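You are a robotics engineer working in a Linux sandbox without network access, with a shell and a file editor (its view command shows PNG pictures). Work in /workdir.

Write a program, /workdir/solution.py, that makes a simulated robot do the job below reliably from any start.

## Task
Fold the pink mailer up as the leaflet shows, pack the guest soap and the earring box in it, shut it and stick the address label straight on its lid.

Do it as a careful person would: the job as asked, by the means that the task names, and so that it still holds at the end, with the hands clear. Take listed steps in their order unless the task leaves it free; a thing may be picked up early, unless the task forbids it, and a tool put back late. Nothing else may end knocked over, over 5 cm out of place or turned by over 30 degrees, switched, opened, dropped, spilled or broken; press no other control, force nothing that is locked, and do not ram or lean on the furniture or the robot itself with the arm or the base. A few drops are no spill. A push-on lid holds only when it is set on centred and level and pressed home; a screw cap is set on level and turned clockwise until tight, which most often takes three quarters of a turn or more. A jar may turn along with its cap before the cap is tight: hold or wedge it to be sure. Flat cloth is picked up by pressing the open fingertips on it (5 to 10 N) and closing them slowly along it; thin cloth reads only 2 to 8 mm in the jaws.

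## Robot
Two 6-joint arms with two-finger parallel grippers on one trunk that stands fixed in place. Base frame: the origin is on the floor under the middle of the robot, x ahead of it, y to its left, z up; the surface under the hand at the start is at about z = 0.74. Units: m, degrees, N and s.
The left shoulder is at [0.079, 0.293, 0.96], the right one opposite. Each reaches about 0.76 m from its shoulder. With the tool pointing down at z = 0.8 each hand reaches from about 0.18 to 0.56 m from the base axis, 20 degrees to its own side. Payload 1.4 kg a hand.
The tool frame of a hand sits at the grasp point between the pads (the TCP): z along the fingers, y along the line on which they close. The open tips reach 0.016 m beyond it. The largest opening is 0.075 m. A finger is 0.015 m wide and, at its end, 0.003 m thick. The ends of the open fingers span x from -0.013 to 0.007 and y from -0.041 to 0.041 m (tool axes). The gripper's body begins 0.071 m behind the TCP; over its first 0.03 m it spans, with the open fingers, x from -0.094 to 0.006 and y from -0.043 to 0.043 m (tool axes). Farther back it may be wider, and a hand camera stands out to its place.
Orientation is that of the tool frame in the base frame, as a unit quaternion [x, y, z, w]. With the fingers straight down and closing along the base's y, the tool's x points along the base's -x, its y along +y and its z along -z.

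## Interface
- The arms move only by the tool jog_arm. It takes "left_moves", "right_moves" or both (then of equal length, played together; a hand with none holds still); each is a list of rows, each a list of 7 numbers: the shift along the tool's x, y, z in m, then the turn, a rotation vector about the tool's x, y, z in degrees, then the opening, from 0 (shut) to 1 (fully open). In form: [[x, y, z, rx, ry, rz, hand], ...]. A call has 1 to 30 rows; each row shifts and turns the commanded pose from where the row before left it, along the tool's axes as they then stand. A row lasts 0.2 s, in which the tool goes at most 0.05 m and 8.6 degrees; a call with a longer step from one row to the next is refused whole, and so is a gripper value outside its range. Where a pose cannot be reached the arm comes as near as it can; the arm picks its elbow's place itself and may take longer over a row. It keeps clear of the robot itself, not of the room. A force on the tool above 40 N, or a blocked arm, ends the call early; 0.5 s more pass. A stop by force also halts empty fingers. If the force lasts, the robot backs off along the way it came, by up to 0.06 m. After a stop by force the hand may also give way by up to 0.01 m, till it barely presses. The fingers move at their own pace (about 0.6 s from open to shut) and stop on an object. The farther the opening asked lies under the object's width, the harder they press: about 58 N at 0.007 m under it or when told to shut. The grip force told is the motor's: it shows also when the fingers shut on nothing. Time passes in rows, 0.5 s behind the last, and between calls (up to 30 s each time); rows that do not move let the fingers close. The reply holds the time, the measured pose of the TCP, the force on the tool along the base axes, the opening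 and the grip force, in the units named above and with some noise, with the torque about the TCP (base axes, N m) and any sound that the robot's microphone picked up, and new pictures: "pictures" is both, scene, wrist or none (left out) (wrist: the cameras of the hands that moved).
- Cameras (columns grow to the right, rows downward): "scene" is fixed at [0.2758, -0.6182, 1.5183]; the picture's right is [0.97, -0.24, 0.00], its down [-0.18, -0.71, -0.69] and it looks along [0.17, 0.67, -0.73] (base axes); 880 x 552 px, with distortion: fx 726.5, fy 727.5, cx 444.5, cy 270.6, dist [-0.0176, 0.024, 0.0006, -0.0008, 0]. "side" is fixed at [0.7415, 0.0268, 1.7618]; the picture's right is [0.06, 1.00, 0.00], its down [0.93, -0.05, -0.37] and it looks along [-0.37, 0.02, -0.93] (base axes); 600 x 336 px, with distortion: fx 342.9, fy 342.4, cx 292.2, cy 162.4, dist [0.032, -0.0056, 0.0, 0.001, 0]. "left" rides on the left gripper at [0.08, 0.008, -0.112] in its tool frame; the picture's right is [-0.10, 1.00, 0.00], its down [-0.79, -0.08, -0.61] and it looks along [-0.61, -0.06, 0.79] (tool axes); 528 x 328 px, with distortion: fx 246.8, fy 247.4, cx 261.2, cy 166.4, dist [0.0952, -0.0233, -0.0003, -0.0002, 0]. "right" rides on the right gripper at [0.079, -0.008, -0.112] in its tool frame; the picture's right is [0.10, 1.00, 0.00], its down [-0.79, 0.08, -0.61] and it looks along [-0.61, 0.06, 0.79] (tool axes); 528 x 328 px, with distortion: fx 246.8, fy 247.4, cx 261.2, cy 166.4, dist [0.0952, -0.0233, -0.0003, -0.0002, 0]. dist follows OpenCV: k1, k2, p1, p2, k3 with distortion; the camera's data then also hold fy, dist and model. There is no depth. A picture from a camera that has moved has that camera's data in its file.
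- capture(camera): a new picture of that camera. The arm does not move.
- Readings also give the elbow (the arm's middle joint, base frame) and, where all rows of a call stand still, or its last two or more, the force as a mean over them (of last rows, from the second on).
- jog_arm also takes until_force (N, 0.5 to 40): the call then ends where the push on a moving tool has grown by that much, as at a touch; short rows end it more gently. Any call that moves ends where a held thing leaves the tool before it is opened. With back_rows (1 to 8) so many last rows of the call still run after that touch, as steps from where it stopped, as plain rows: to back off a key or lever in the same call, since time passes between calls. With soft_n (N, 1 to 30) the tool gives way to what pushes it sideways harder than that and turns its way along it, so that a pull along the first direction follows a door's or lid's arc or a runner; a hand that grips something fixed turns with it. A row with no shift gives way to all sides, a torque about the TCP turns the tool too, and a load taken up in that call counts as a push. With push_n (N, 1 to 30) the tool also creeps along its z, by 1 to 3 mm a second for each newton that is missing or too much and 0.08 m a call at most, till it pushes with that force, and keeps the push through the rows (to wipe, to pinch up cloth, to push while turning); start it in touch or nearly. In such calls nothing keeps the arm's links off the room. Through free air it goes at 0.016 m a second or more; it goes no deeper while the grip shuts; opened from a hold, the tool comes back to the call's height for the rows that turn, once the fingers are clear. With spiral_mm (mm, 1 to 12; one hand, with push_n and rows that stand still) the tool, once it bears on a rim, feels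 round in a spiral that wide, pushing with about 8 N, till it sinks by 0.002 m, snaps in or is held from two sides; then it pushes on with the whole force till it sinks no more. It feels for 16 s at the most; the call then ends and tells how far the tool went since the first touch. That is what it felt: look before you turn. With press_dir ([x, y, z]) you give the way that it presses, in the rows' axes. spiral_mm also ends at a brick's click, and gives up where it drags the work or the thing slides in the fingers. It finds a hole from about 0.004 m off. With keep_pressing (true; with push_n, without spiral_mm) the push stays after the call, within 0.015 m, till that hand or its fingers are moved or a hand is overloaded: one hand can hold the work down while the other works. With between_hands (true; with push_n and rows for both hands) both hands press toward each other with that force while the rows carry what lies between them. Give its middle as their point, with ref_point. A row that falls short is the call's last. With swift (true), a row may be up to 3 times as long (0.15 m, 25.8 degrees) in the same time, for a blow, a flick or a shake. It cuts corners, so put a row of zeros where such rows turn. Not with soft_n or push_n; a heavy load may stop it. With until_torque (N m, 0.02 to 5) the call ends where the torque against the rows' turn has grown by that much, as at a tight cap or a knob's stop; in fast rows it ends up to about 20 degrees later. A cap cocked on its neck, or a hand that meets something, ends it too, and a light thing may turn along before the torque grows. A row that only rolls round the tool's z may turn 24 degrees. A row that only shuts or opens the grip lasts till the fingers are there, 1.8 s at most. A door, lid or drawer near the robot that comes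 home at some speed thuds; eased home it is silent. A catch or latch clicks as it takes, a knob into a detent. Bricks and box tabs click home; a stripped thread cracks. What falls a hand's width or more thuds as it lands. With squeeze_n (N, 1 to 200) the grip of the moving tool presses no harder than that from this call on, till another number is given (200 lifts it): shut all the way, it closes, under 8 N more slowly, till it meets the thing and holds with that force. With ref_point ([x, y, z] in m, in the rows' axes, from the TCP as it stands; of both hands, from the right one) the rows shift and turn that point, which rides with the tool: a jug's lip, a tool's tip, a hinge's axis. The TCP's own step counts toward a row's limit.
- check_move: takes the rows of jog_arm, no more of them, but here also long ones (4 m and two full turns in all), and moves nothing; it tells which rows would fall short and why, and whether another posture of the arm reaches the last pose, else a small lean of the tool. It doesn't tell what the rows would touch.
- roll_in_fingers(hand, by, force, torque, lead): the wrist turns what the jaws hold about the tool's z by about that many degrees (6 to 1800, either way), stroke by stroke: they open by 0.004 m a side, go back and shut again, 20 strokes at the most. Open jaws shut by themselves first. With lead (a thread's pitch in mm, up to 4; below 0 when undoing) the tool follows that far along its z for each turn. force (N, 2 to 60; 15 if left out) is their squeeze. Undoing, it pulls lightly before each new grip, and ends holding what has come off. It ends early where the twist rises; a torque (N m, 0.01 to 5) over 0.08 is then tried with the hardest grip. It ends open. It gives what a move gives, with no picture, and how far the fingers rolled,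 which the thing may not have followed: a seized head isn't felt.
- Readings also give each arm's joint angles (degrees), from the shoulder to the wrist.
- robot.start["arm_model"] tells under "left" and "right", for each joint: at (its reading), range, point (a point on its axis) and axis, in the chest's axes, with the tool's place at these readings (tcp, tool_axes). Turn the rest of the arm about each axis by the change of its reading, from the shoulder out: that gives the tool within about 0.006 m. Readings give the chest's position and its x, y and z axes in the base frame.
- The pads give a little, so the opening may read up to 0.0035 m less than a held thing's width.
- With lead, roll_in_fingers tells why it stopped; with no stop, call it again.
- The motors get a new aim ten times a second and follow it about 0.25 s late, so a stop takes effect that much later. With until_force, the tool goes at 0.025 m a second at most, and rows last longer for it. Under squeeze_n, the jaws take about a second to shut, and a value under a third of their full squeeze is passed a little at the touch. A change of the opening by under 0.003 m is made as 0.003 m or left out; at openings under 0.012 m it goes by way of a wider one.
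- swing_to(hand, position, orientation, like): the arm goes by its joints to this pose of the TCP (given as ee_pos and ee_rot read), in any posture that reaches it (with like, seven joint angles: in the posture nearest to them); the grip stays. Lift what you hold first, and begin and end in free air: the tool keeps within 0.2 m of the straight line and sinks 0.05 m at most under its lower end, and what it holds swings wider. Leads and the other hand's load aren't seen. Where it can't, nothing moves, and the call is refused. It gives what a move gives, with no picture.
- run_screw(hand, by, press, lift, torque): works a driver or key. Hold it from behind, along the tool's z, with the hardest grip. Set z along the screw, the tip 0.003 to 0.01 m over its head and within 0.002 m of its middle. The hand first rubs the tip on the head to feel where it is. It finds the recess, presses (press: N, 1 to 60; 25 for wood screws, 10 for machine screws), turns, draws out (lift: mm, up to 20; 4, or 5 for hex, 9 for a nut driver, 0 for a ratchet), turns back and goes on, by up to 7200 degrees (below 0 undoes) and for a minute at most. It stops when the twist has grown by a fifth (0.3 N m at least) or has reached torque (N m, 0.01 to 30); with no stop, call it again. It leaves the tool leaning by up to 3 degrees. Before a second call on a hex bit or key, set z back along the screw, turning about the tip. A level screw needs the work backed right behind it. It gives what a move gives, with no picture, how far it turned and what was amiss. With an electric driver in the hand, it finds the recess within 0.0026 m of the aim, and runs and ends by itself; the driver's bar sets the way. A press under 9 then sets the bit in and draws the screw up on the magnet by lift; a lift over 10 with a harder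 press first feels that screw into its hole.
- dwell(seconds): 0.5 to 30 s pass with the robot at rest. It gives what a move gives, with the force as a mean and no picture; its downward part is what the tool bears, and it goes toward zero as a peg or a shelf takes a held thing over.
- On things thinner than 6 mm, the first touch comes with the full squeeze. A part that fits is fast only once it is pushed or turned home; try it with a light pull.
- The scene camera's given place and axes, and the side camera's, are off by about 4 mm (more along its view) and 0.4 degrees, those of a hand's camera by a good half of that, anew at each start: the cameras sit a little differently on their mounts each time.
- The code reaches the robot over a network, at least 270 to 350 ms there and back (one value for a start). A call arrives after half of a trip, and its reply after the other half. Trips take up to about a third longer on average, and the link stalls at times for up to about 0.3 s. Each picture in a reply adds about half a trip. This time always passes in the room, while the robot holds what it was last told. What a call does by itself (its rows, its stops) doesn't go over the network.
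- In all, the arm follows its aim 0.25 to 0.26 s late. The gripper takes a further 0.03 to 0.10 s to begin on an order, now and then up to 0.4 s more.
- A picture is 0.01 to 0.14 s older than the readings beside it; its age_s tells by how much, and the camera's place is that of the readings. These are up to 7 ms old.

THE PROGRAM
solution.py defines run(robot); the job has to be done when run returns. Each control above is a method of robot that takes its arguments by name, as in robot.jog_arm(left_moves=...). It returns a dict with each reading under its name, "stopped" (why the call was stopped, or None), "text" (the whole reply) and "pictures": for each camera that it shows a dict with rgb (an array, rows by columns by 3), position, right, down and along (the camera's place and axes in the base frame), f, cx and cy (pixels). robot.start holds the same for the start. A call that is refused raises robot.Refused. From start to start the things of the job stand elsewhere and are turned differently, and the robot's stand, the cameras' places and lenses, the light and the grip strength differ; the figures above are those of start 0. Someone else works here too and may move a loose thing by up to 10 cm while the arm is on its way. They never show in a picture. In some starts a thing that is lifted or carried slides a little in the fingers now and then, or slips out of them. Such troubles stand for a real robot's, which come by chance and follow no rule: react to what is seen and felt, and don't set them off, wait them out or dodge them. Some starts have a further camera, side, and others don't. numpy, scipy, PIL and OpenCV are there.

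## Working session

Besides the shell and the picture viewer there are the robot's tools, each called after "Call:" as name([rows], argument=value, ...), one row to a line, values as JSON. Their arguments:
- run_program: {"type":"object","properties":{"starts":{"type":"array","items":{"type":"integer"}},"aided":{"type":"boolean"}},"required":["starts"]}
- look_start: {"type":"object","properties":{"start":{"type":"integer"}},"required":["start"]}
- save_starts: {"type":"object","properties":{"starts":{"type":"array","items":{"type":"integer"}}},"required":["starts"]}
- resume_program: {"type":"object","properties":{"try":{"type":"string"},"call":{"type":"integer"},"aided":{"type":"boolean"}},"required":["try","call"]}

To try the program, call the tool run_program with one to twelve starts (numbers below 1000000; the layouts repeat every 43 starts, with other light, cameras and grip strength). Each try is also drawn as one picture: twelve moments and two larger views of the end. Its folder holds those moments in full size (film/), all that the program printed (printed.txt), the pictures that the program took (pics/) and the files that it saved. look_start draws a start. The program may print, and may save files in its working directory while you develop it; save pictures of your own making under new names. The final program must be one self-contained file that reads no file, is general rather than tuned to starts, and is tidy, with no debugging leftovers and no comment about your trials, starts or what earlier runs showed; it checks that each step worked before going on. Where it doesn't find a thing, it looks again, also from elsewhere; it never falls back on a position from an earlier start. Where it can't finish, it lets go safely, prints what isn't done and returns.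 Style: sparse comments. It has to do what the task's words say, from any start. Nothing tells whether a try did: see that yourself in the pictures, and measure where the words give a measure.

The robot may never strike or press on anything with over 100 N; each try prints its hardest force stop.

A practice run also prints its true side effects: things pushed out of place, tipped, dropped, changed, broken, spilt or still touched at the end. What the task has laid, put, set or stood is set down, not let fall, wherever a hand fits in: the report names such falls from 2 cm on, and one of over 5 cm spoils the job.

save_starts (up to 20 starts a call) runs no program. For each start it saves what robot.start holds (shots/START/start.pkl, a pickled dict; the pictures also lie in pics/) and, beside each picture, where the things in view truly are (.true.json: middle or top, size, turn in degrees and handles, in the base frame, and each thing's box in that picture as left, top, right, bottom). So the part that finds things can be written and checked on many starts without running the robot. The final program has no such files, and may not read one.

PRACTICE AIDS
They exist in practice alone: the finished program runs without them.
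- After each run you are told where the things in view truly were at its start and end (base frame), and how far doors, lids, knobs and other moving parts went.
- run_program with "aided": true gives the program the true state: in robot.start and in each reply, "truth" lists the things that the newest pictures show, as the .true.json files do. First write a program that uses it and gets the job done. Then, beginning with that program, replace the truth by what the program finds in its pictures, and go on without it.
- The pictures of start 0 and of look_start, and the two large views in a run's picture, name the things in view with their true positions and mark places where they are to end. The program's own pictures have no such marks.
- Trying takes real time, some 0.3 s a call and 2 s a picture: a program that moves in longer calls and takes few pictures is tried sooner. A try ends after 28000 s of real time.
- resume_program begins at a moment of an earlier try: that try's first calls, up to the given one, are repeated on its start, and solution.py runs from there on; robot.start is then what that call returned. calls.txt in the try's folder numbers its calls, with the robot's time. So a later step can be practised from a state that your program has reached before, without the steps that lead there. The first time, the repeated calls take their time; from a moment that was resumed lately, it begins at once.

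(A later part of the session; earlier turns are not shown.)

```bash
cd /workdir && sed -n 330,422p dev/job.py
```

```text
    def catch(self, hand, crease, R, pin, push=6):
        """Sets one fingertip on the table and lets it slide up against a flat flap's cut edge."""
        length = crease.length
        stroke = Stroke(self, hand, crease.tilted(R, 4), -crease.inward, OPEN)
        stroke.arrive(crease.point(-length - 6, 10), 70).to(crease.point(-length - 6, -2), force=-7 * Z, step=5)
        self.run(stroke.wait(1))
        stroke.touched(0)
        stroke.to(crease.point(-length, 0), force=push * crease.inward - 7 * Z, rows=2)
        stroke.to(force=push * crease.inward - Z, rows=5)
        self.brace(pin, stroke)
        return stroke

    def brace(self, pin, stroke, share=0.6):
        """Lets the pinning hand lean against the stroke's push, row by row."""
        for force in stroke.forces[len(pin.path):]:
            pin.to(force=pin.force * Z - share * force * (1, 1, 0), rows=1, step=200)

    def lag(self, stroke, pin, ahead):
        """How far the fingertip, measured from the pinning one, lags behind its goal."""
        return (stroke.p - stroke.reached() - pin.p + pin.reached()) @ ahead

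    def chase(self, stroke, pin, most, within=6):
        for _ in range(3):
            ahead = unit(stroke.force * (1, 1, 0))
            lag = self.lag(stroke, pin, ahead)
            force = stroke.force + 0.25 * lag * ahead
            if lag < within or np.linalg.norm(stroke.force[:2]) > most - 0.5:
                return
            force[:2] *= min(1, most / np.linalg.norm(force[:2]))
            self.brace(pin, stroke.to(force=force, rows=2).wait(1), 0.8)
            self.run(stroke, pin)

    def carry(self, stroke, pin, crease, R, keys):
        """Takes a flap through the keys: angle, radius less its length, tilt, opening, thrust along it, push across it."""
        for angle, short, tilt, gap, thrust, push in keys:
            force = push * crease.along(angle + 90) - thrust * crease.along(angle)
            stroke.to(crease.arc(angle, crease.length - short) - Z, crease.tilted(R, tilt), gap, force, step=18)
        self.brace(pin, stroke)

    def let_up(self, stroke, pin, crease, start=155):
        for angle in range(start, 60, -20):
            stroke.to(crease.arc(angle, crease.length - 8), step=20)
        stroke.to(crease.arc(70, crease.length + 25), step=20)
        self.brace(pin, stroke)
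        self.run(stroke, pin)

    def fold_back_ear(self, hand, thrust=10):
        s = SIDE[hand]
        crease = Crease((s * 90, 76), -s * X, 49)
        R = self.stance(hand, crease, Y, 3, (30, 50, 0), (60, 5, 20))
        pin = self.pin(OTHER[hand], (-s * 46, 82), 20, lean=30)
        self.watch(pin, self.aside(hand))
        pin.stay()
        pin.touched(CARD)
        if self.angles[hand + " back ear"] < 12:
            stroke = self.catch(hand, crease, R, pin)
            self.carry(stroke, pin, crease, R, [(angle, 0, 4, OPEN, share * thrust, 1)
                                                for angle, share in ((8, 0.8), (20, 1), (35, 1), (50, 0.8))])
            self.carry(stroke, pin, crease, R, ((68, 0, 6, 55, 5, 2), (88, 4, 12, 35, 3, 2)))
        else:
            stroke = Stroke(self, hand, crease.tilted(R, 20), -crease.inward, 35).arrive(crease.point(-58, 4), 70)
            self.carry(stroke, pin, crease, R, [(angle, short, 20, 35, 0, 1) for angle, short in ((4, 4), (20, 7), (45, 10), (68, 10), (88, 10))])
        self.run(stroke, pin)
        self.carry(stroke, pin, crease, R, [(angle, 10, 20, 25, 0, push) for angle, push in ((108, 2), (130, 3), (150, 3), (171, 7))])
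        self.run(stroke, pin)
        self.angles[hand + " back ear"] = 90
        self.let_up(stroke, pin, crease)

    def crease_back(self, hand):
        """Bends the back wall up once, so that the base rocks off the table when that wall is pressed down."""
        stroke, lean = self.take_back_ear(hand, 0, (34, 31), 0)
        self.haul(self.work, stroke)
        turn = 62 - lean
        self.turn_back(stroke, turn)
        self.run(stroke)
        self.turn_back(stroke, -0.55 * turn, 3)
        self.angles.update(base=18, back=0)
        self.run(stroke.to(gap=36).wait(1).by(vec(0, -15, 55), step=25))

    def scoop(self, hand, crease, R, u, z, tilt=29):
        """Slides one open finger down past a raised edge at (u, z) and in under it."""
        slope = sin(tilt) / cos(tilt)
        stroke = Stroke(self, hand, crease.tilted(R, tilt), -crease.inward, OPEN)
        stroke.arrive(crease.point(u - 12 - 10 * slope, z + 10), 125)
        stroke.to(crease.point(u - 9 + (z - 8) * slope, 8), step=15)
        return stroke.to(crease.point(u + 3 + (z - 8) * slope, 8))

    def fold_front(self, hand):
        """Gets a finger under the front wall while the base is rocked up, then folds the wall right over."""
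        s = SIDE[hand]
        crease, R = Crease((s * 40, -51.5), Y, 60.5), upright(-s * X, 26)
        on_base = lambda: self.pin(OTHER[hand], (-s * 30, 21), 22, 50, lean=33, tilt=-4, heading=35, above=26)
        raised = self.angles["front"] > 25
```

```bash
cd /workdir && sed -n 700,1060p dev/job.py
```

```text
               for x, y, lean, share in ((152, 200, 48, 1), (108, 168, 52, 1), (64, 154, 68, 0))]
        stroke = Stroke(self, hand, way[0][1], gap=way[0][2]).arrive(way[0][0], 140)
        stroke.to(*way[1], step=20).to(*way[2], step=20)
        self.watch(stroke.to(gap=0).wait(1), squeeze_n=200)
        return stroke, [(None, None, 40), *way[1::-1]]

    def flap_keys(self, hand, hinge, out, lean, radius):
        """For a flap of the standing lid: its direction at an angle, and the key of a fingertip that sweeps it."""
        F = self.in_panel("lid")
        along = lambda angle: F[:3, :3] @ (out * cos(angle) + Z * sin(angle))

        def key(angle, more=0, gap=0):
            R = rot(X * np.interp(angle, (-12, 70), (18, 0))) @ self.lid_axes(hand, np.interp(angle, (75, 140), (50, lean)))
            return at(F, (*hinge, CARD / 2)) + (radius + more) * along(angle), R, gap

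        return along, key

    def leave(self, stroke, way):
        for key in way:
            stroke.to(*key, step=18)
        self.run(stroke)
        self.angles[stroke.hand + " wing"] = min(self.angles[stroke.hand + " wing"], 93)

    def fold_tuck(self):
        self.keep_box()
        holder, way_out = self.hold_lid("left")
        along, key = self.flap_keys("right", (30, 212.1), Y, 55, 37)
        p, R, _ = key(-24, 55)
        first, ahead = np.interp(self.angles["tuck"], (12, 32), (7, 3)), along(90)
        stroke = Stroke(self, "right", R).arrive(p, 110).wait(1).to(*key(-38, 9), step=18)
        for angle, more, share in ((-14, -1, 0.3), (6, -2, 0.6), (28, 0, 0.9)):
            stroke.to(*key(angle, more), force=share * first * ahead)
        # If the push is too light for the crease, the fingertip slides down the flap and lags behind.
        for push in first + np.array((0, 1.5, 3)):
            stroke.to(*key(44, 4), force=push * ahead, rows=2).wait(2)
            for angle, more, share in ((54, 2, 0.88), (67, 1, 0.55)):
                stroke.to(*key(angle, more), force=share * push * ahead - (1 - share) * 4 * Z)
            self.brace(holder, stroke.wait(1), 0.7)
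            self.run(stroke, holder)
            if self.lag(stroke, holder, ahead) < 12:
                break
        for angle, share in ((78, 0.3), (88, 0.08)):
            stroke.to(*key(angle), force=share * push * ahead - (1 - share) * 4 * Z)
        self.brace(holder, stroke.wait(1), 0.7)
        self.run(stroke, holder)
        push = np.clip(0.2 * self.lag(stroke, holder, ahead) - 1.5, -4.5, 0)
        self.brace(holder, stroke.to(*key(114), force=push * ahead - 4 * Z, step=8).wait(2), 0.7)
        self.run(stroke, holder)
        self.angles["tuck"] = 62
        self.run(stroke.to(*key(100)).to(*key(70, 6), step=18).to(*key(28, 46), step=18), holder.to(rows=2))
        self.leave(holder, way_out)

    def fold_wing(self, hand, holder):
        """Sweeps a wing over and pinches it flat to the lid. Returns the stroke and its way out."""
        s, others = SIDE[hand], [holder] if holder else []
        for push in (1.2, 3):
            along, key = self.flap_keys(hand, (s * 82.1, 156), s * X, 70, 32)
            p, R, _ = key(-24, 44)
            stroke = Stroke(self, hand, R, along(90)).arrive(p, 110).to(*key(-36, 8), step=18)
            for angle, more, gap, share in ((-12, 0, 0, 0.3), (8, -1, 18, 0.6), (30, 0, 34, 0.9), (51, 1, 50, 1)):
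                stroke.to(*key(angle, more, gap), force=share * push * along(90))
            for angle, gap, share in ((72, 56, 0.8), (92, 58, 0.5), (110, 56, 0.2), (125, 48, 0)):
                stroke.to(*key(angle, 1, gap), force=push * (share * along(90) - (1 - share) * along(0)))
            for other in others:
                self.brace(other, stroke, 0.8)
            self.run(stroke, *others)
            stroke.to(*key(150, 0, 24)).gap = 0
            self.run(stroke.to(*key(175), rows=2).wait(2), *(other.to(rows=2) for other in others), squeeze_n=200)
            way_out = [key(*k) for k in ((140, 0, 32), (105, 4, 46), (70, 10, 52), (28, 50, 52))]
            if self.width(hand) > 3.6:
                self.pinched.add(hand)
                self.angles[hand + " wing"] = 175
                self.loose.discard(hand + " wing")
                return stroke, way_out
            self.leave(stroke, way_out)
        raise Trouble("a wing did not fold")

    def open_wings(self):
        return [hand for hand in HANDS[::-1] if self.angles[hand + " wing"] < (50 if hand in self.pinched else 78)]

    def fold_wings(self):
        self.keep_box()
        hands = self.open_wings() or HANDS
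        holder, way_out = self.hold_lid(OTHER[hands[0]])
        for hand in hands:
            folder = self.fold_wing(hand, holder)
            self.leave(holder, way_out)
            holder, way_out = folder
            self.locate()
        self.leave(holder, way_out)

    def pin_wall(self, hand):
        """Shut fingers, leaning away from the lid's way, that press on the top of a side wall."""
        s = SIDE[hand]
        stroke = Stroke(self, hand, facing(leaning((-s * X, 32), (Y, 15)), Y)).arrive((s * 99, -30, 86), 120)
        self.watch(stroke.to((s * 87, -30, 76)).wait(1), self.aside(OTHER[hand]), squeeze_n=200)
        for _ in range(2):
            miss = np.clip(vec(s * 87, 0, 0) - stroke.reached(), -5, 5) * X
            self.run(stroke.to(vec(s * 87, -30, LID - 5) + miss, step=6).wait(1))
            self.run(stroke.rebase().to(force=-16 * Z - s * 0.5 * X, rows=2).wait(1))
            if stroke.reached()[2] > LID - 11:
                return stroke
            self.watch(stroke.to(rows=1).to((s * 87, -30, 76), step=8).wait(1))
        raise Trouble("the fingers slid off a side wall")

    def open_lid(self, hand):
        """Pushes a lid that has sunk with its tuck flap outside back up, by that flap's edge."""
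        s, pin = SIDE[hand], self.pin_wall(OTHER[hand])
        lid = Crease((s * -20, 51.5), Y, 100)
        _, y, z = at(self.in_panel("tuck"), (0, 267, 0)) - lid.point(0, LID)
        radius, start = np.hypot(y, z), np.degrees(np.arctan2(z, -y))
        edge = lambda angle, radius: lid.arc(max(angle, 8), radius) + (LID - 12) * Z
        stroke = Stroke(self, hand, upright(-s * X, 25)).arrive(edge(start, radius) - 20 * Y, 190)
        stroke.to(edge(start, radius)).to(edge(start + 3, min(radius - 8, 116)), force=2 * Y, step=6)
        for angle in np.linspace(start + 8, min(114 - self.lid_angle(), 88), 6):
            stroke.to(edge(angle, 116), force=2 * Y)
        self.run(stroke.wait(4))
        self.angles.update(lid=12, tuck=68)
        self.run(stroke.by(vec(0, -35, 10)).by(vec(0, -35, 20), step=20), pin.to(force=pin.force * Z, rows=2))
        self.run(pin.to(rows=2).by(vec(-s * 20, 0, 20)))

    def shut_lid(self, hand):
        """Pinches lid and tuck flap together and steers the flap in behind the front wall."""
        s, R = SIDE[hand], upright(-SIDE[hand] * X, 38)
        pin = self.pin_wall(OTHER[hand])
        lid0, tuck0 = self.lid_angle(), np.clip(self.angles["tuck"], 45, 90)

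        def key(lid, tuck, gap, radius=38, share=1):
            """The front finger on the flap, with the force that both creases need."""
            tilt, F = rot(X * max(0, lid - 32, -1.3 * lid)), panel_poses({"back": 90, "lid": lid, "tuck": tuck})["tuck"]
            push = 4 * max(0, tuck - tuck0) / radius
            drag = (4 * min(lid - lid0, 12 + 0.45 * lid) - push * (radius + 100 * cos(tuck))) / (100 * sin(tuck))
            force = share * F[:3, :3] @ (push * Z + max(drag, -0.5 * push) * Y)
            return at(F, (-s * 30, 212.1 + radius, 0)) + tilt[:, 1] * gap / 2, tilt @ R, gap, force

        p, axes, *_ = key(lid0, tuck0, 56, 33)
        stroke = Stroke(self, hand, axes, gap=56).arrive(p + 30 * Z, 205).wait(1).to(p)
        stroke.to(*key(lid0, max(80, tuck0), 56, 34), step=8).to(*key(lid0, 100, 56, 36), step=8)
        self.angles.update(lid=self.angles["lid"] + 6, tuck=108)
        self.watch(stroke.to(*key(lid0 + 3, 118, 56), step=8).wait(1), unsure=["lid", "tuck"])
        if self.angles["tuck"] < 78:
            self.run(stroke.by(50 * Z))
            raise Trouble("the finger missed the tuck flap")
        for angle in np.linspace(lid0 + 6, 30, 5):
            stroke.to(*key(angle, 118, 56))
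        self.brace(pin, stroke.wait(1), 0.5)
        self.run(stroke, pin)
        stroke.gap = 0
        for angle, rows in ((30, 5), (36, 1), (42, 1), (48, 1), (53, 1), (58, 1), (62, 1), (67, 2)):
            p, axes, _, force = key(angle, 114, 42, share=0.5)
            stroke.to(p, axes, 0, force, step=9, rows=rows)
        self.brace(pin, stroke.wait(1), 0.5)
        self.run(stroke, pin, squeeze_n=9)
        # The finger on the lid keeps it down while the other one lets the flap go.
        stroke.finger, stroke.gap = np.sign(R[:, 1] @ Y), self.width(hand) + 2
        stroke.rebase(True).by(-4 * Z, R=R, force=-2 * Z, rows=5)
        stroke.to((-s * 30, -6, LID + 14), gap=62, force=-3 * Z, step=6).to((-s * 30, -6, LID + 2), force=-6 * Z, step=6)
        self.run(stroke.wait(1), pin.to(force=pin.force * Z, rows=2), squeeze_n=200)
        self.reply = self.robot.dwell(seconds=8)
        self.angles.update(lid=74, tuck=100)
        self.run(stroke.to(rows=2).by(36 * Z, step=6).by(vec(s * 40, -22, 75), step=22))
        self.run(pin.to(rows=2).by(vec(-s * 20, 0, 20)))

    def press_lid(self):
        """Presses a lid whose flaps are in home along its front edge, with both hands, till its crease has set."""
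        lid = min(90, self.lid_angle())
        pins = [self.pin(hand, on_lid(lid, 52 * s), 0, 130, lean=33, tilt=0, above=22, down=False) for hand, s in SIDE.items()]
        self.run(*pins, squeeze_n=200)
        for pin in pins:
            for angle in np.linspace(lid, 90, 4):
                pin.to(on_lid(angle, 52 * SIDE[pin.hand]), force=-3 * Z, step=8)
        self.run(*(pin.wait(1) for pin in pins))
        self.run(*(pin.rebase().to(force=-14 * Z, rows=4).wait(2) for pin in pins))
        self.reply = self.robot.dwell(seconds=20)
        self.angles.update(lid=89, tuck=92)
        self.pressed = True
        self.run(*(pin.to(rows=2).by(15 * Z, step=5).by(40 * Z, step=20) for pin in pins))

    def lid_angle(self):
        return self.angles["lid"] + self.angles["back"] - 90

    def tucked(self):
        return self.lid_angle() > (56 if self.angles["tuck"] > 88 else 70)

    def close_lid(self):
        self.pressed = False
        if self.tucked():
            self.press_lid()
        elif self.lid_angle() > 22:
            self.open_lid("left")
        else:
            self.keep_box()
            self.shut_lid("left")

    def grips(self, name, leans, skews=(0,)):
        """Frames on a thing (the jaws close along X) and leans with which the left hand reaches it."""
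        width, length, _ = SIZES[name]
        others = [P[:3, 3] for other, P in self.things.items() if other != name]
        for skew, lean in itertools.product(skews, leans):
            frames = [self.things[name] @ pose(R=rot(Z * (turn + skew))) for turn in range(0, 360, 90 if width == length else 180)]
            crowding = lambda F: sum(max(0, 50 - np.linalg.norm(at(F, (x, 4, 0)) - p)) for p in others for x in (-42, 42))
            for F in sorted(frames, key=lambda F: abs(wrap(yaw_of(F) + 120)) + 8 * crowding(F)):
                if self.reaches("left", *(placed(F, (0, 4, z), upright(Y, lean)) for z in (6, 60)), room=10):
                    yield F, lean

    def take(self, name, leans, skews=(0,)):
        """Picks a thing up a little. Returns the stroke and the hand's lean."""
        score, near = 0, False
        for _ in range(4):
            F, lean = next(self.grips(name, leans, skews), (None, None))
            if F is None:
                raise Unreachable(f"the {name} is out of reach")
            stroke = Stroke(self, "left", upright(Y, lean), gap=OPEN, frame=F).arrive((0, 4, 42), 42 if score > 0.5 else 100)
            self.run(stroke.wait(1), pictures="wrist", squeeze_n=200)
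            before = self.things[name]
            score, P = self.spot(name, [self.look("left")], before[:2, 3], 110) if lean < 35 else (0, None)
            if near and score <= 0.5:
                break
            self.things[name] = turned_like(P if score > 0.5 else self.seek(name, [], before), before, name)
            near = np.linalg.norm((inv(before) @ self.things[name])[:2, 3]) < 9
            if near and score > 0.5:
                break
        else:
            raise Trouble(f"the {name} does not stay put")
        stroke.frame = self.things[name] @ inv(before) @ F
        self.run(stroke.to((0, 4, 30)).to((0, 4, 6)).wait(1))
        stroke.gap = 0
        self.run(stroke.wait(6), squeeze_n=13)
        self.grip_height = np.clip(stroke.reached()[2], 6, 13)
        self.bear(name, stroke.by(Z * 30).wait(1))
        return stroke, lean

    def holds(self, name):
        return self.gap["left"] < 10 and abs(self.width("left") - SIZES[name][0] - 2) < 8

    def bear(self, name, stroke, **options):
        self.run(stroke, load=name, **options)
        if not self.holds(name):
            raise Trouble(f"the {name} is not in the fingers")

    def put(self, name, stroke, height):
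        low = vec(0, 4, height + self.grip_height)
        self.bear(name, stroke.to(low + 10 * Z, step=14).to(low, force=-2 * Z, step=5).wait(1))
        self.things[name] = stroke.M
        self.run(stroke.rebase().to(rows=1).to(gap=self.width("left") + 10, rows=1).wait(3))

    def in_the_way(self, P, way):
        shapes = [np.array(panel[3], np.float32) for panel in PANELS.values()]
        points = [tuple(at(inv(M), P[:3, 3])[:2]) for M in way]
        return max(cv2.pointPolygonTest(shape, p, True) for shape in shapes for p in points) > -62

    def park(self, name, way):
        """Sets a thing down where the blank will not touch it and where it can be taken for packing."""
        others = [P[:3, 3] for other, P in self.things.items() if other != name]
        spots = [flat_pose(x, y, 0) for y in (330, 365, 400, 435, 470) for x in (390, 440, 490, 540)]
        spot = min(spots, key=lambda P: 100 * self.in_the_way(P, way) + sum(max(0, 105 - np.linalg.norm(P[:3, 3] - p)) for p in others))
        stroke, lean = self.take(name, (10, 20, 0, 30, -12, 40, -24, 50), (0, 15, -15, 30, -30))
        for F in (spot @ pose(R=rot(Z * yaw)) for yaw in (-110, -90, -135, -70, -160, -45)):
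            if self.reaches("left", *(placed(F, (0, 4, z), upright(Y, a)) for z in (6, 60) for a in (lean, PACK_LEAN)), room=10):
                break
        else:
            F = stroke.M
        stroke = Stroke(self, "left", stroke.R, frame=F).arrive((0, 4, 36), 36)
        self.put(name, stroke, 0)
        self.run(stroke.by(Z * 45, step=23), squeeze_n=200)

    def pack(self, name):
        if self.inside(name):
            return self.shift_back(name)
        self.run(self.away("right"))
        if not any(self.grips(name, [PACK_LEAN])):
            self.park(name, [self.M])
        taken, _ = self.take(name, [PACK_LEAN])
        try:
            self.lay_in(name, taken.R)
        except Trouble:
            if self.holds(name):
                self.put(name, taken.arrive((0, 4, 36), 85), 0)
            raise

    def lay_in(self, name, R):
        place = pose(PACKING[name])
        stroke = Stroke(self, "left", R, frame=self.M @ place).arrive((-195 - place[0, 3], 0, 38), 36)
        self.bear(name, stroke.by(Z * 44, step=22), pictures="wrist")
        self.locate()
        stroke.frame = self.M @ place
        self.bear(name, stroke.to((0, -10, 82), step=35).to((0, 4, 76)).wait(1))
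        stroke.frame = stroke.frame @ pose(np.clip(stroke.p - stroke.reached(), -4, 4) * (1, 1, 0))
        self.put(name, stroke, CARD)
        self.run(stroke.to((0, -6, 80), step=20).by(vec(0, -45, 25), step=26), squeeze_n=200)

    def inside(self, name):
        """Where a thing lies in the mailer, or None."""
        views = [self.look(hand) for hand in HANDS]
        for view in views:
            view.shown = view.shown * view.covered(at(self.M, [(x, y, LID) for x, y in rectangle(82, 48)]))
        score, P = find_block(views, name, SIZES[name], CARD, self.M[:2, 3], 90)
        place = (inv(self.M) @ P)[:2, 3]
        if score > 0.35 and (abs(place) < (70, 36)).all():
            self.things[name] = turned_like(P, self.M, name)
            return tuple(place)

    def packed(self, name):
        """Whether a thing is in the mailer and leaves room for the tuck flap behind the front wall."""
        place = self.inside(name)
        return bool(place) and place[1] - SIZES[name][1] / 2 > -43

    def shift_back(self, name):
        P = self.things[name]
        stroke = Stroke(self, "left", upright(Y, PACK_LEAN), gap=SIZES[name][0] + 14, frame=P).arrive((0, -6, 85), 110)
        self.run(stroke.to((0, 4, 60)).to((0, 4, CARD + 7)).wait(1), self.away("right"))
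        stroke.gap = 0
        self.run(stroke.wait(4), squeeze_n=13)
        stroke.by(8 * Z).frame = self.M @ pose(((inv(self.M) @ P)[0, 3], PACKING[name][1], 0))
        self.put(name, stroke, CARD)
        self.run(stroke.to((0, -6, 80), step=20).by(vec(0, -45, 25), step=26), squeeze_n=200)

    def intrusions(self, P):
        """How deep points lie in the feeder, and in the leaflet."""
        F, L = at(inv(self.feeder), P), at(inv(self.leaflet), P)
        return np.minimum(60 - abs(F[..., 0]), 68 - abs(F[..., 1] - 41)), np.minimum(200 - abs(L[..., 0]), L[..., 1])

    def intrusion(self, P):
        return np.maximum(*self.intrusions(P))

    def place_for(self, zone, least, turn):
        """The place within both arms' reach, near the middle, at which the zone stays clear."""
        places = [flat_pose(x, y, turn - 90) for x in range(int(max(least, min(self.edge + 85, 420))), 441, 5) for y in range(-40, 131, 10) if x + 0.8 * y < 505]
        remote = lambda x, y: np.hypot(x - 402, y - 10) / 7 + 0.6 * max(0, 388 - x)
        crowding = lambda M: np.maximum(np.max(self.intrusions(at(M, zone)), 1) + (22, 12), 0).sum()
        return min(places, key=lambda M: remote(*M[:2, 3]) + crowding(M))

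    def way_to(self, goal, cell=20, notch=7.5):
        """Poses of the flat blank from here to the goal, on which it brushes against as little as possible."""
        steps = np.arange(-8, 10), np.arange(-17, 15), np.arange(0, 360, notch)
        x, y, yaw = goal[0, 3] + cell * steps[0], goal[1, 3] + cell * steps[1], yaw_of(goal) + steps[2]
        turned = np.array([OUTLINE[::5, 0] @ rot(Z * a).T for a in yaw])
        toll = np.full((len(x), len(y), len(yaw)), 1e6)
        for i, j in itertools.product(range(1, len(x) - 1), range(1, len(y) - 1)):
            P = turned + (x[i], y[j], TABLE)
            depth = np.maximum(self.intrusion(P), 80 - P[..., 0]).max(1)
            remote = max(0, np.hypot(x[i] - 60, abs(y[j]) + 212) - 575) + max(0, min(goal[0, 3], self.M[0, 3]) - 20 - x[i])
            remote += 2 * max(0, min(self.edge + 115, goal[0, 3]) - x[i])
            toll[i, j] = np.maximum(depth + 20, 0) ** 2 / 300 + remote / 15
        length = np.linalg.norm(np.indices((3, 3, 3)) - 1, axis=0)
        cost = np.full(toll.shape, 1e9)
        cost[8, 17, 0] = 0
        for _ in range(60):
            cost = np.minimum(cost, grey_erosion(cost, structure=-length, mode="wrap") + toll)
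        node = (np.clip(abs(x - self.M[0, 3]).argmin(), 1, len(x) - 2), np.clip(abs(y - self.M[1, 3]).argmin(), 1, len(y) - 2),
                int(np.round((yaw_of(self.M) - yaw_of(goal)) / notch)))
        track = [node]
        while cost[node[0], node[1], node[2] % len(yaw)] > 0:
            near = cost[node[0] - 1:node[0] + 2, node[1] - 1:node[1] + 2].take(node[2] + np.arange(-1, 2), 2, mode="wrap") + length
            near[1, 1, 1] = np.inf
            node = tuple(np.add(node, np.unravel_index(near.argmin(), near.shape)) - 1)
            track.append(node)
        track = np.array([(x[i], y[j], yaw_of(goal) + k * notch) for i, j, k in track])
        track[0] = *self.M[:2, 3], track[0, 2] + wrap(yaw_of(self.M) - track[0, 2])
        for _ in range(3):
            track[1:-1] = (track[:-2] + track[1:-1] + track[2:]) / 3
```

```bash
cd /workdir && sed -n 1060,1412p dev/job.py
```

```text
            track[1:-1] = (track[:-2] + track[1:-1] + track[2:]) / 3
        return [flat_pose(*node) for node in track]

    def slide(self, way, pads, presses, lean, tilt=0):
        """Two fingertips press on the mailer at the pads and take it through the places in way."""
        start, strokes, stances = self.M, [], []
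        for hand, p, press in zip(HANDS, pads, presses):
            ease = self.plumb if press[2] else self.eased
            first, *rest = start[:3, :3].T @ self.slide_axes(hand, [at(M, p) for M in (start, *way)], lean, tilt, ease)
            stances.append(rest)
            strokes.append(Stroke(self, hand, first, frame=start).arrive(p - 14 * unit(press), 90 + p[2] / 2))
            strokes[-1].to(p + 1.5 * unit(press), force=0.7 * press, step=6).wait(1)
        self.run(*strokes)
        for first in range(0, len(way), 5):
            part = way[first:first + 5]
            for stroke, press in zip(strokes, presses):
                if press[2]:
                    stroke.touched(CARD)
            for k, T in enumerate(inv(start) @ np.array(part), first):
                for stroke, p, press, axes in zip(strokes, pads, presses, stances):
                    lead = (1.5 - 0.3 * press[2]) * unit((at(T, p) - stroke.p) * (1, 1, 0) + 1e-6)
                    stroke.to(at(T, p), axes[k], force=lead + T[:3, :3] @ press, step=15)
                for stroke in strokes:
                    stroke.add(stroke.path[-1:] * (max(len(other.path) for other in strokes) - len(stroke.path)))
            self.M = part[-1]
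            self.watch(*(stroke.wait(1) for stroke in strokes))
            if self.astray(part[-1], 30, 12):
                break
        for stroke, press in zip(strokes, presses):
            stroke.stay()
            stroke.to(force=press * Z, rows=2).to(rows=2).by(-14 * unit(T[:3, :3] @ press), step=14)
        self.run(*strokes)

    def slide_axes(self, hand, tips, lean, tilt, ease):
        """Tool axes for each of the tips, which keep the hand's camera and body off the feeder and the leaflet."""
        def crowding(axes):
            cameras, bodies = (np.array(tips) + axes @ (part - TIP) for part in (vec(88, 0, -124), vec(-75, 0, -90)))
            leaflet = at(inv(self.leaflet), bodies)[:, 1].max() - 12
            return max(-42, leaflet, np.minimum(self.intrusion(cameras), TABLE + FEEDER - cameras[:, 2]).max())

        inward, choices = SIDE[hand] * Y, []
        for share in (0, 1, 3):
            R = facing(leaning((inward, lean), (X, tilt)), inward + share * X)
            choices.append(np.array([ease(hand, placed(np.eye(4), tip + Z * 20, R))[:3, :3] for tip in tips]))
            if crowding(choices[-1]) == -42 or tilt:
                break
        return min(choices, key=crowding)

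    def leg(self, way, pads):
        """How many places of the way the hands can follow with their fingertips on these pads."""
        for count, M in enumerate([self.M, *way]):
            left, right = tips = at(M, pads)
            spans = [np.linalg.norm((tip - self.arms[hand].points[0])[:2]) for hand, tip in zip(HANDS, tips)]
            if left[1] - right[1] < 165 or tips[:, 0].min() < max(self.edge + 22, 270) or max(spans) > 590 \
                    or min(spans) < 295 or abs(yaw_of(inv(self.M) @ M)) > 65:
                return count - 1
        return len(way)

    def bring_blank(self):
        way = self.way_to(self.work)
        for name in self.things:
            if self.in_the_way(self.things[name], way[1:] + [self.work]):
                self.park(name, way)
                self.clear()
        way = way[1:] or [self.work]
        pairs = [np.array(pair) for pair in itertools.permutations(PADS, 2) if np.linalg.norm(pair[0] - pair[1]) > 270]
        pads = max(pairs, key=lambda pads: self.leg(way, pads) + np.ptp(at(self.M, pads)[:, 1]) / 800 + np.linalg.norm(pads[0] - pads[1]) / 800)
        if self.leg(way, pads) < 1:
            raise Unreachable("the blank is out of reach")
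        self.slide(way[:self.leg(way, pads)], pads, [-10 * Z] * 2, 12)

    def bring_box(self, goal):
        """Slides the folded mailer between two fingertips, which keep to the front while its lid stands."""
        turn, shift = np.clip(wrap(yaw_of(goal) - yaw_of(self.M)), -60, 60), goal[:3, 3] - self.M[:3, 3]
        count = int(max(abs(turn) / 5, np.linalg.norm(shift) / 12, 2))
        way = [pose(self.M[:3, 3] + s * shift, rot(Z * s * turn) @ self.M[:3, :3]) for s in np.arange(1, count + 1) / count]
        front = 0 if self.tucked() else 15
        self.slide(way, [vec(s * 98, -front, 48) for s in (-1, 1)], [4 * X, -4 * X], 20, front)

    def survey(self):
        """Looks over the table for its edge, the leaflet, the things and the label."""
        views = []
        for x, lean in ((295, 0), (380, 27)):
            paths = {h: self.cross(h, self.eased(h, placed(flat_pose(x, -s * 280, -90), (0, 0, 240), upright(Y, lean))), TABLE + 140)
                     for h, s in SIDE.items()}
            self.play(paths, dict.fromkeys(HANDS, 0), rest=1, pictures="both")
            views += [self.look(h) for h in HANDS]
        grid = table_grid((760, 0), 330, 6, 0)
        seen = sum(evidence(view, "paper", grid) * (evidence(view, "card", grid) < 0) for view in views)
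        _, M = match(np.clip(seen, -1, 1) * (grid[..., 0] > 540), grid, [rectangle(200, 40)], range(-105, -74, 3), 30)
        self.leaflet = M @ pose(-40 * Y)
        views += [self.look("scene"), View(self.robot.start["pictures"]["scene"], self.tints.get("scene", CARD_TINT))]
        self.edge = table_edge(views) + 12
        self.things = {name: self.seek(name, views) for name in PACKING}
        self.feeder = self.seek("label", views)

    def spot(self, name, views, centre, half):
        """The score and pose of a thing on the table or of the label on its feeder."""
        if name != "label":
            return find_block(views, name, SIZES[name], 0, centre, half)
        for view in views:
            view.heeded = 1 - view.covered(at(self.leaflet, LEAFLET))
        return find_block(views, name, SIZES[name], FEEDER, centre, half, range(-138, -41, 6))

    def seek(self, name, views, guess=None):
        """Finds a thing or the label on its side of the table, and looks again from elsewhere till it is sure."""
        hand = "right" if name == "label" else "left"
        s, best, visited = -SIDE[hand], (0.5, None), []
        spots = [(400, 330), (290, 400), (520, 250), (450, 440), (380, 170)]
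        score, guess = self.spot(name, views, (450, s * 290), 250) if views else (0.5, guess)
        while score < 0.72 and spots:
            above = vec(np.clip(guess[0, 3] - 10, 280, 560), np.clip(s * guess[1, 3], 150, 470))
            fresh = score > 0.4 and all(np.linalg.norm(above - spot) > 50 for spot in visited)
            x, y = above if fresh and len(visited) < 6 else spots.pop(0)
            visited.append((x, y))
            y = max(y, (s * self.M[1, 3] + 225) * (self.angles["back"] > 60))
            T = self.eased(hand, placed(flat_pose(x, s * y, -90), (0, 0, 200), upright(Y, 8)))
            self.play({hand: self.rise(hand, TABLE + 130)}, {hand: self.gap[hand]})
            self.play({hand: self.swing(hand, T)}, {hand: 0}, rest=2, pictures="wrist")
            score, guess = self.spot(name, [self.look(hand)], (450, s * 290), 250)
            best = max(best, (score, guess), key=lambda found: found[0])
        if score < 0.72 and best[1] is None:
            raise Trouble(f"the {name} is not to be found")
        return best[1] if visited else guess

    def until(self, done, step, *args, creases=(), tries=3):
        """Repeats a step, which may bend these creases, till it is seen to have worked."""
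        why = "it did not take"
        for self.attempt in range(tries):
            if done():
                return
            try:
                step(*args)
            except Trouble as trouble:
                why = self.note(trouble)
            self.clear(*creases)
        if not done():
            raise Trouble(f"{step.__name__.replace('_', ' ')} failed: {why}")

    def crease(self, name, angle, step, *args, also=(), tries=4):
        self.until(lambda: self.angles[name] > angle, step, *args, creases=[name, *also], tries=tries)

    def keep_near(self, goal, shift, turn, step, *args):
        """Brings the mailer back if it has strayed; the work goes on even where that does not quite succeed."""
        for _ in range(3):
            if self.astray(goal, shift, turn):
                try:
                    step(*args)
                except Trouble as trouble:
                    self.note(trouble)
                self.clear()

    def prepare(self):
        for tries_left in (2, 1, 0):
            self.find_blank()
            if self.calibrate():
                break
            if not tries_left:
                raise Trouble("the blank is not to be seen")
            self.run(*(self.away(hand) for hand in HANDS))
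        self.survey()
        self.clear()

    def arrange(self):
        self.work = self.place_for(*CREASING)
        ready = lambda: not self.astray(self.work, 28, 10) and not any(self.in_the_way(P, [self.work]) for P in self.things.values())
        self.until(ready, self.bring_blank, tries=10)

    def make_creases(self):
        for hand in HANDS[::-1]:
            self.crease(hand + " back ear", 70, self.fold_back_ear, hand)
            self.keep_near(self.work, 35, 12, self.square)
        self.until(lambda: self.angles["base"] + self.angles["back"] > 9, self.crease_back, "right", creases=["base", "back"])
        self.crease("front", 80, self.fold_front, "left", also=["left front ear", "right front ear"])
        self.keep_near(self.work, 25, 7, self.square)
        for hand in HANDS:
            self.crease(hand + " front ear", 68, self.fold_front_ear, hand)
        self.keep_near(self.work, 25, 7, self.square)
        for hand in HANDS:
            self.crease(hand + " wall", 15, self.crease_side, hand)

    def make_walls(self):
        try:
            self.until(lambda: len(self.locked) == 2, self.build_walls, creases=side_creases(*HANDS) + ["lid"])
        except Trouble:
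            if any(self.angles[hand + " wall"] < 82 or self.side_bend(hand) < 245 for hand in HANDS):
                raise
            self.doubts.append("a side wall's tab was not heard to click home")
        self.loose = {"lid"}
        self.angles.update({name: 90 for name in NAMES if name in ("front", "back") or "ear" in name}, base=0)
        self.angles.update(zip(side_creases(*HANDS), (90, 81, 99) * 2))
        self.work = self.place_for(*CLOSING)

    def keep_box(self):
        self.keep_near(self.work, 28, 9, self.bring_box, self.work)

    def fill(self):
        self.keep_box()
        for name in list(self.things):
            self.until(lambda: self.packed(name), self.pack, name, tries=4)
            del self.things[name]

    def shut(self):
        self.crease("tuck", 52, self.fold_tuck, also=["lid", "left wing", "right wing"], tries=5)
        self.until(lambda: not self.open_wings(), self.fold_wings, creases=["lid", *LID_FLAPS])
        self.angles.update({"left wing": 100, "right wing": 100})
        self.loose = {"lid", "tuck"}
        self.until(lambda: self.pressed and self.lid_angle() > 83, self.close_lid, creases=["lid", "tuck"], tries=9)
        self.loose = {"lid"}

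    def label_plan(self):
        """Tool axes that reach the label's free edge, and a place for the mailer where they reach its lid."""
        grips = itertools.product((15, 22, 30, 38, 46, 54), range(-60, 61, 15), (1, -1))
        places = list(itertools.product((410, 450, 490), (0, -45, 45, 90), range(-75, 76, 15), (23, 31)))
        places.sort(key=lambda p: p[0] + abs(p[1]) + 2 * abs(p[2] + 5) + 20 * p[3])
        places[:0] = [(*self.M[:2, 3], yaw_of(self.M) + 90, slope) for slope in (23, 31)]
        for pitch, turn, side in sorted(grips, key=lambda g: g[0] + 0.4 * abs(g[1])):
            grip = lambda pitch: rot(-X * pitch) @ rot(Z * turn) @ facing(Y, side * X)
            way = label_way(grip(pitch), FEEDER)
            taking = [placed(self.feeder, p, grip(pitch)) for p in way] + [placed(self.feeder, *peeling(grip(pitch), way[0], 14))]
            if not self.reaches("right", *taking, room=8):
                continue
            centres, radii = map(np.concatenate, zip(*(self.balls("right", T) for T in taking)))
            for x, y, yaw, slope in places:
                M = flat_pose(x, y, yaw - 90)
                beside = np.linalg.norm(np.maximum(abs(at(inv(M), centres)) - (96, 55, LID), 0), axis=1) - radii
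                poses = [placed(M @ LABEL_PLACE, p, grip(slope)) for p in label_way(grip(slope), LID)]
                if self.intrusion(at(M, BOX_RIM)).max() < -25 and beside.min() > 14 and self.reaches("right", *poses, room=20, margin=9) \
                        and self.label_pin(M @ LABEL_PLACE, poses)[0] > 36:
                    return grip(pitch), grip(slope), M
        raise Unreachable("the label is out of reach")

    def label_pin(self, F, others):
        """The room, place and axes with which the left hand best holds the label down beside the right one."""
        best = (-np.inf, None, None)
        for ahead, x, heading, lean in itertools.product((-5, 14), (-28, 0, 28), (-65, -35), (30, 40)):
            p, R = vec(x, 22, LID), F[:3, :3].T @ facing(leaning((-Y, lean), (X, ahead)), rot(Z * heading) @ X)
            poses = [placed(F, p + z * Z, R) for z in (0, 45)]
            if self.reaches("left", *poses):
                room = min(self.apart(P, T) for P in poses for T in others[:2])
                best = max(best, (room, p, R), key=lambda b: b[0])
                if best[0] > 44:
                    break
        return best

    def away(self, hand):
        T = inv(self.M) @ self.eased(hand, placed(flat_pose(350, -SIDE[hand] * 340, -90), Z * 170, upright(unit((-SIDE[hand], 0.6, 0)), 15)))
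        return Stroke(self, hand, T[:3, :3], gap=OPEN).arrive(at(T, TIP), 130)

    def take_label(self, R, lay):
        """Pinches a corner of the label and lifts it off the feeder."""
        high = self.feeder[:3, :3].T @ self.eased("right", placed(self.feeder, (0, -10, 140), upright(Y, 10)))[:3, :3]
        self.run(Stroke(self, "right", high, frame=self.feeder).arrive((0, -10, 140), 130).wait(1), self.away("left"), pictures="wrist")
        score, P = self.spot("label", [self.look("right")], self.feeder[:2, 3], 100)
        moved = score < 0.62 or np.linalg.norm((inv(self.feeder) @ P)[:2, 3]) > 30
        self.feeder = P if score > 0.62 else self.seek("label", [], self.feeder)
        if moved:
            raise Trouble("the label is not where it was")
        p, before, _, above = label_way(R, FEEDER)
        stroke = Stroke(self, "right", R, gap=24, frame=self.feeder).arrive(before, 140)
        self.run(stroke.wait(1))
        self.run(stroke.to(p, step=8))
        p = p + 0.6 * (p - stroke.reached())
        for higher, roll in ((0, 24), (5, 24), (7, 0), (2, 32)):
            self.run(stroke.to(p + higher * Z, R).wait(1))
            stroke.gap = 0
            self.run(stroke.wait(4), squeeze_n=200)
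            self.run(stroke.to(*peeling(R, stroke.p, roll), rows=5).wait(2))
            height = stroke.reached()[2]
            self.run(stroke.to(force=3 * Z, rows=2).wait(1).by(4 * Z, force=9 * Z, rows=2).wait(2))
            if stroke.reached()[2] > height + 7:
                self.label_axes = lay
                return self.run(stroke.by(14 * Z).to(above + 10 * Z, R))
            stroke.to(rows=2).to(gap=24).wait(2)
        self.run(stroke.to(p, R).to(before))
        raise Trouble("the label does not come off the feeder")

    def lay_label(self, R):
        p, back, clear, above = np.array(label_way(R, LID)) + (4, 2, 0)
        stroke = Stroke(self, "right", R, frame=self.M @ LABEL_PLACE).arrive(above + 10 * Z, 150)
        self.run(stroke)
        self.watch(self.aside("left"), stroke.wait(1))
        stroke.frame = F = self.M @ LABEL_PLACE
        self.run(stroke.to(p + 22 * Z).wait(1))
        self.run(stroke.to(p + 7 * Z, step=5).wait(1))
        room, spot, axes = self.label_pin(F, [placed(F, q, R) for q in (p, back, clear)])
        if room > 15:
            pin = Stroke(self, "left", axes, frame=F).arrive(spot + 40 * Z, 120)
            self.run(pin)
            self.run(pin.to(spot + 8 * Z).to(spot, force=-7 * Z, rows=3).wait(1))
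        self.run(stroke.to(gap=9).by(3 * Z).wait(1))
        self.label_axes, self.laid = None, True
        self.run(stroke.to(back + 10 * Z, step=6))
        if room > 15:
            self.run(pin.to(rows=1).by(Z * 25, step=13))
            self.run(self.away("left"))
        self.run(stroke.to(clear, step=20))

    def smooth_label(self):
        self.run(self.away("right"))
        dabs = [at(LABEL_PLACE, (x, y, LID)) for x, y in ((-30, 22), (0, 22), (30, 22), (30, 0), (30, -22), (0, -22), (-30, -22), (-30, 0), (0, 0))]
        far = max(at(self.M, dabs), key=lambda p: np.linalg.norm(p - self.arms["left"].points[0]))
        R = self.M[:3, :3].T @ self.eased("left", placed(np.eye(4), far + (8, 0, 40), upright(unit((1, -1, 0)), 10)))[:3, :3]
        pin = Stroke(self, "left", R).arrive(dabs[0] + 12 * Z, 110)
        for p in dabs:
            pin.to(p + 13 * Z, step=30).to(p, force=-7 * Z, rows=2).wait(1).to(p + 13 * Z, rows=2)
        self.run(pin.by(40 * Z, step=20))

    def label_fit(self):
        """The label's place and turn on the lid, measured from where it belongs, or None."""
        score, P = find_block([self.look(hand) for hand in HANDS], "label", SIZES["label"], LID + 0.5, self.M[:2, 3], 70)
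        if score > 0.5:
            return tuple(offset(inv(self.M @ LABEL_PLACE) @ turned_like(P, self.M, "label"))[[0, 1, 5]])

    def apply_label(self):
        if self.label_axes is None:
            take, lay, M = self.label_plan()
            self.keep_near(M, 20, 7, self.bring_box, M)
            self.take_label(take, lay)
        self.lay_label(self.label_axes)
        self.clear("lid")
        self.smooth_label()

    def label(self):
        self.until(lambda: self.laid and self.label_fit(), self.apply_label, creases=["lid"])
        x, y, turn = self.label_fit()
        if np.hypot(x, y) > 12 or abs(turn) > 5:
            raise Trouble(f"the label is {np.hypot(x, y):.0f} mm off and turned by {turn:.0f} degrees")


STAGES = {"finding the blank and the things": Job.prepare, "placing the blank": Job.arrange,
          "folding the ears and the front wall": Job.make_creases, "locking the side walls": Job.make_walls,
          "packing the soap and the earring box": Job.fill, "shutting the lid": Job.shut, "sticking the label on": Job.label}


def run(robot):
    job, undone, failures = Job(robot), list(STAGES), 0
    while undone and failures < 3:
        try:
            if failures and job.feeder is not None:
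                job.clear(*job.loose)
            STAGES[undone[0]](job)
            del undone[0]
        except Exception as trouble:
            failures += 1
            print(f"{undone[0]}: {trouble}")
    if undone:
        job.give_up()
        print("Not done:", "; ".join(undone))
    else:
        print("The mailer is packed, shut and labelled.")
    for doubt in job.doubts:
        print("Not certain:", doubt)
```

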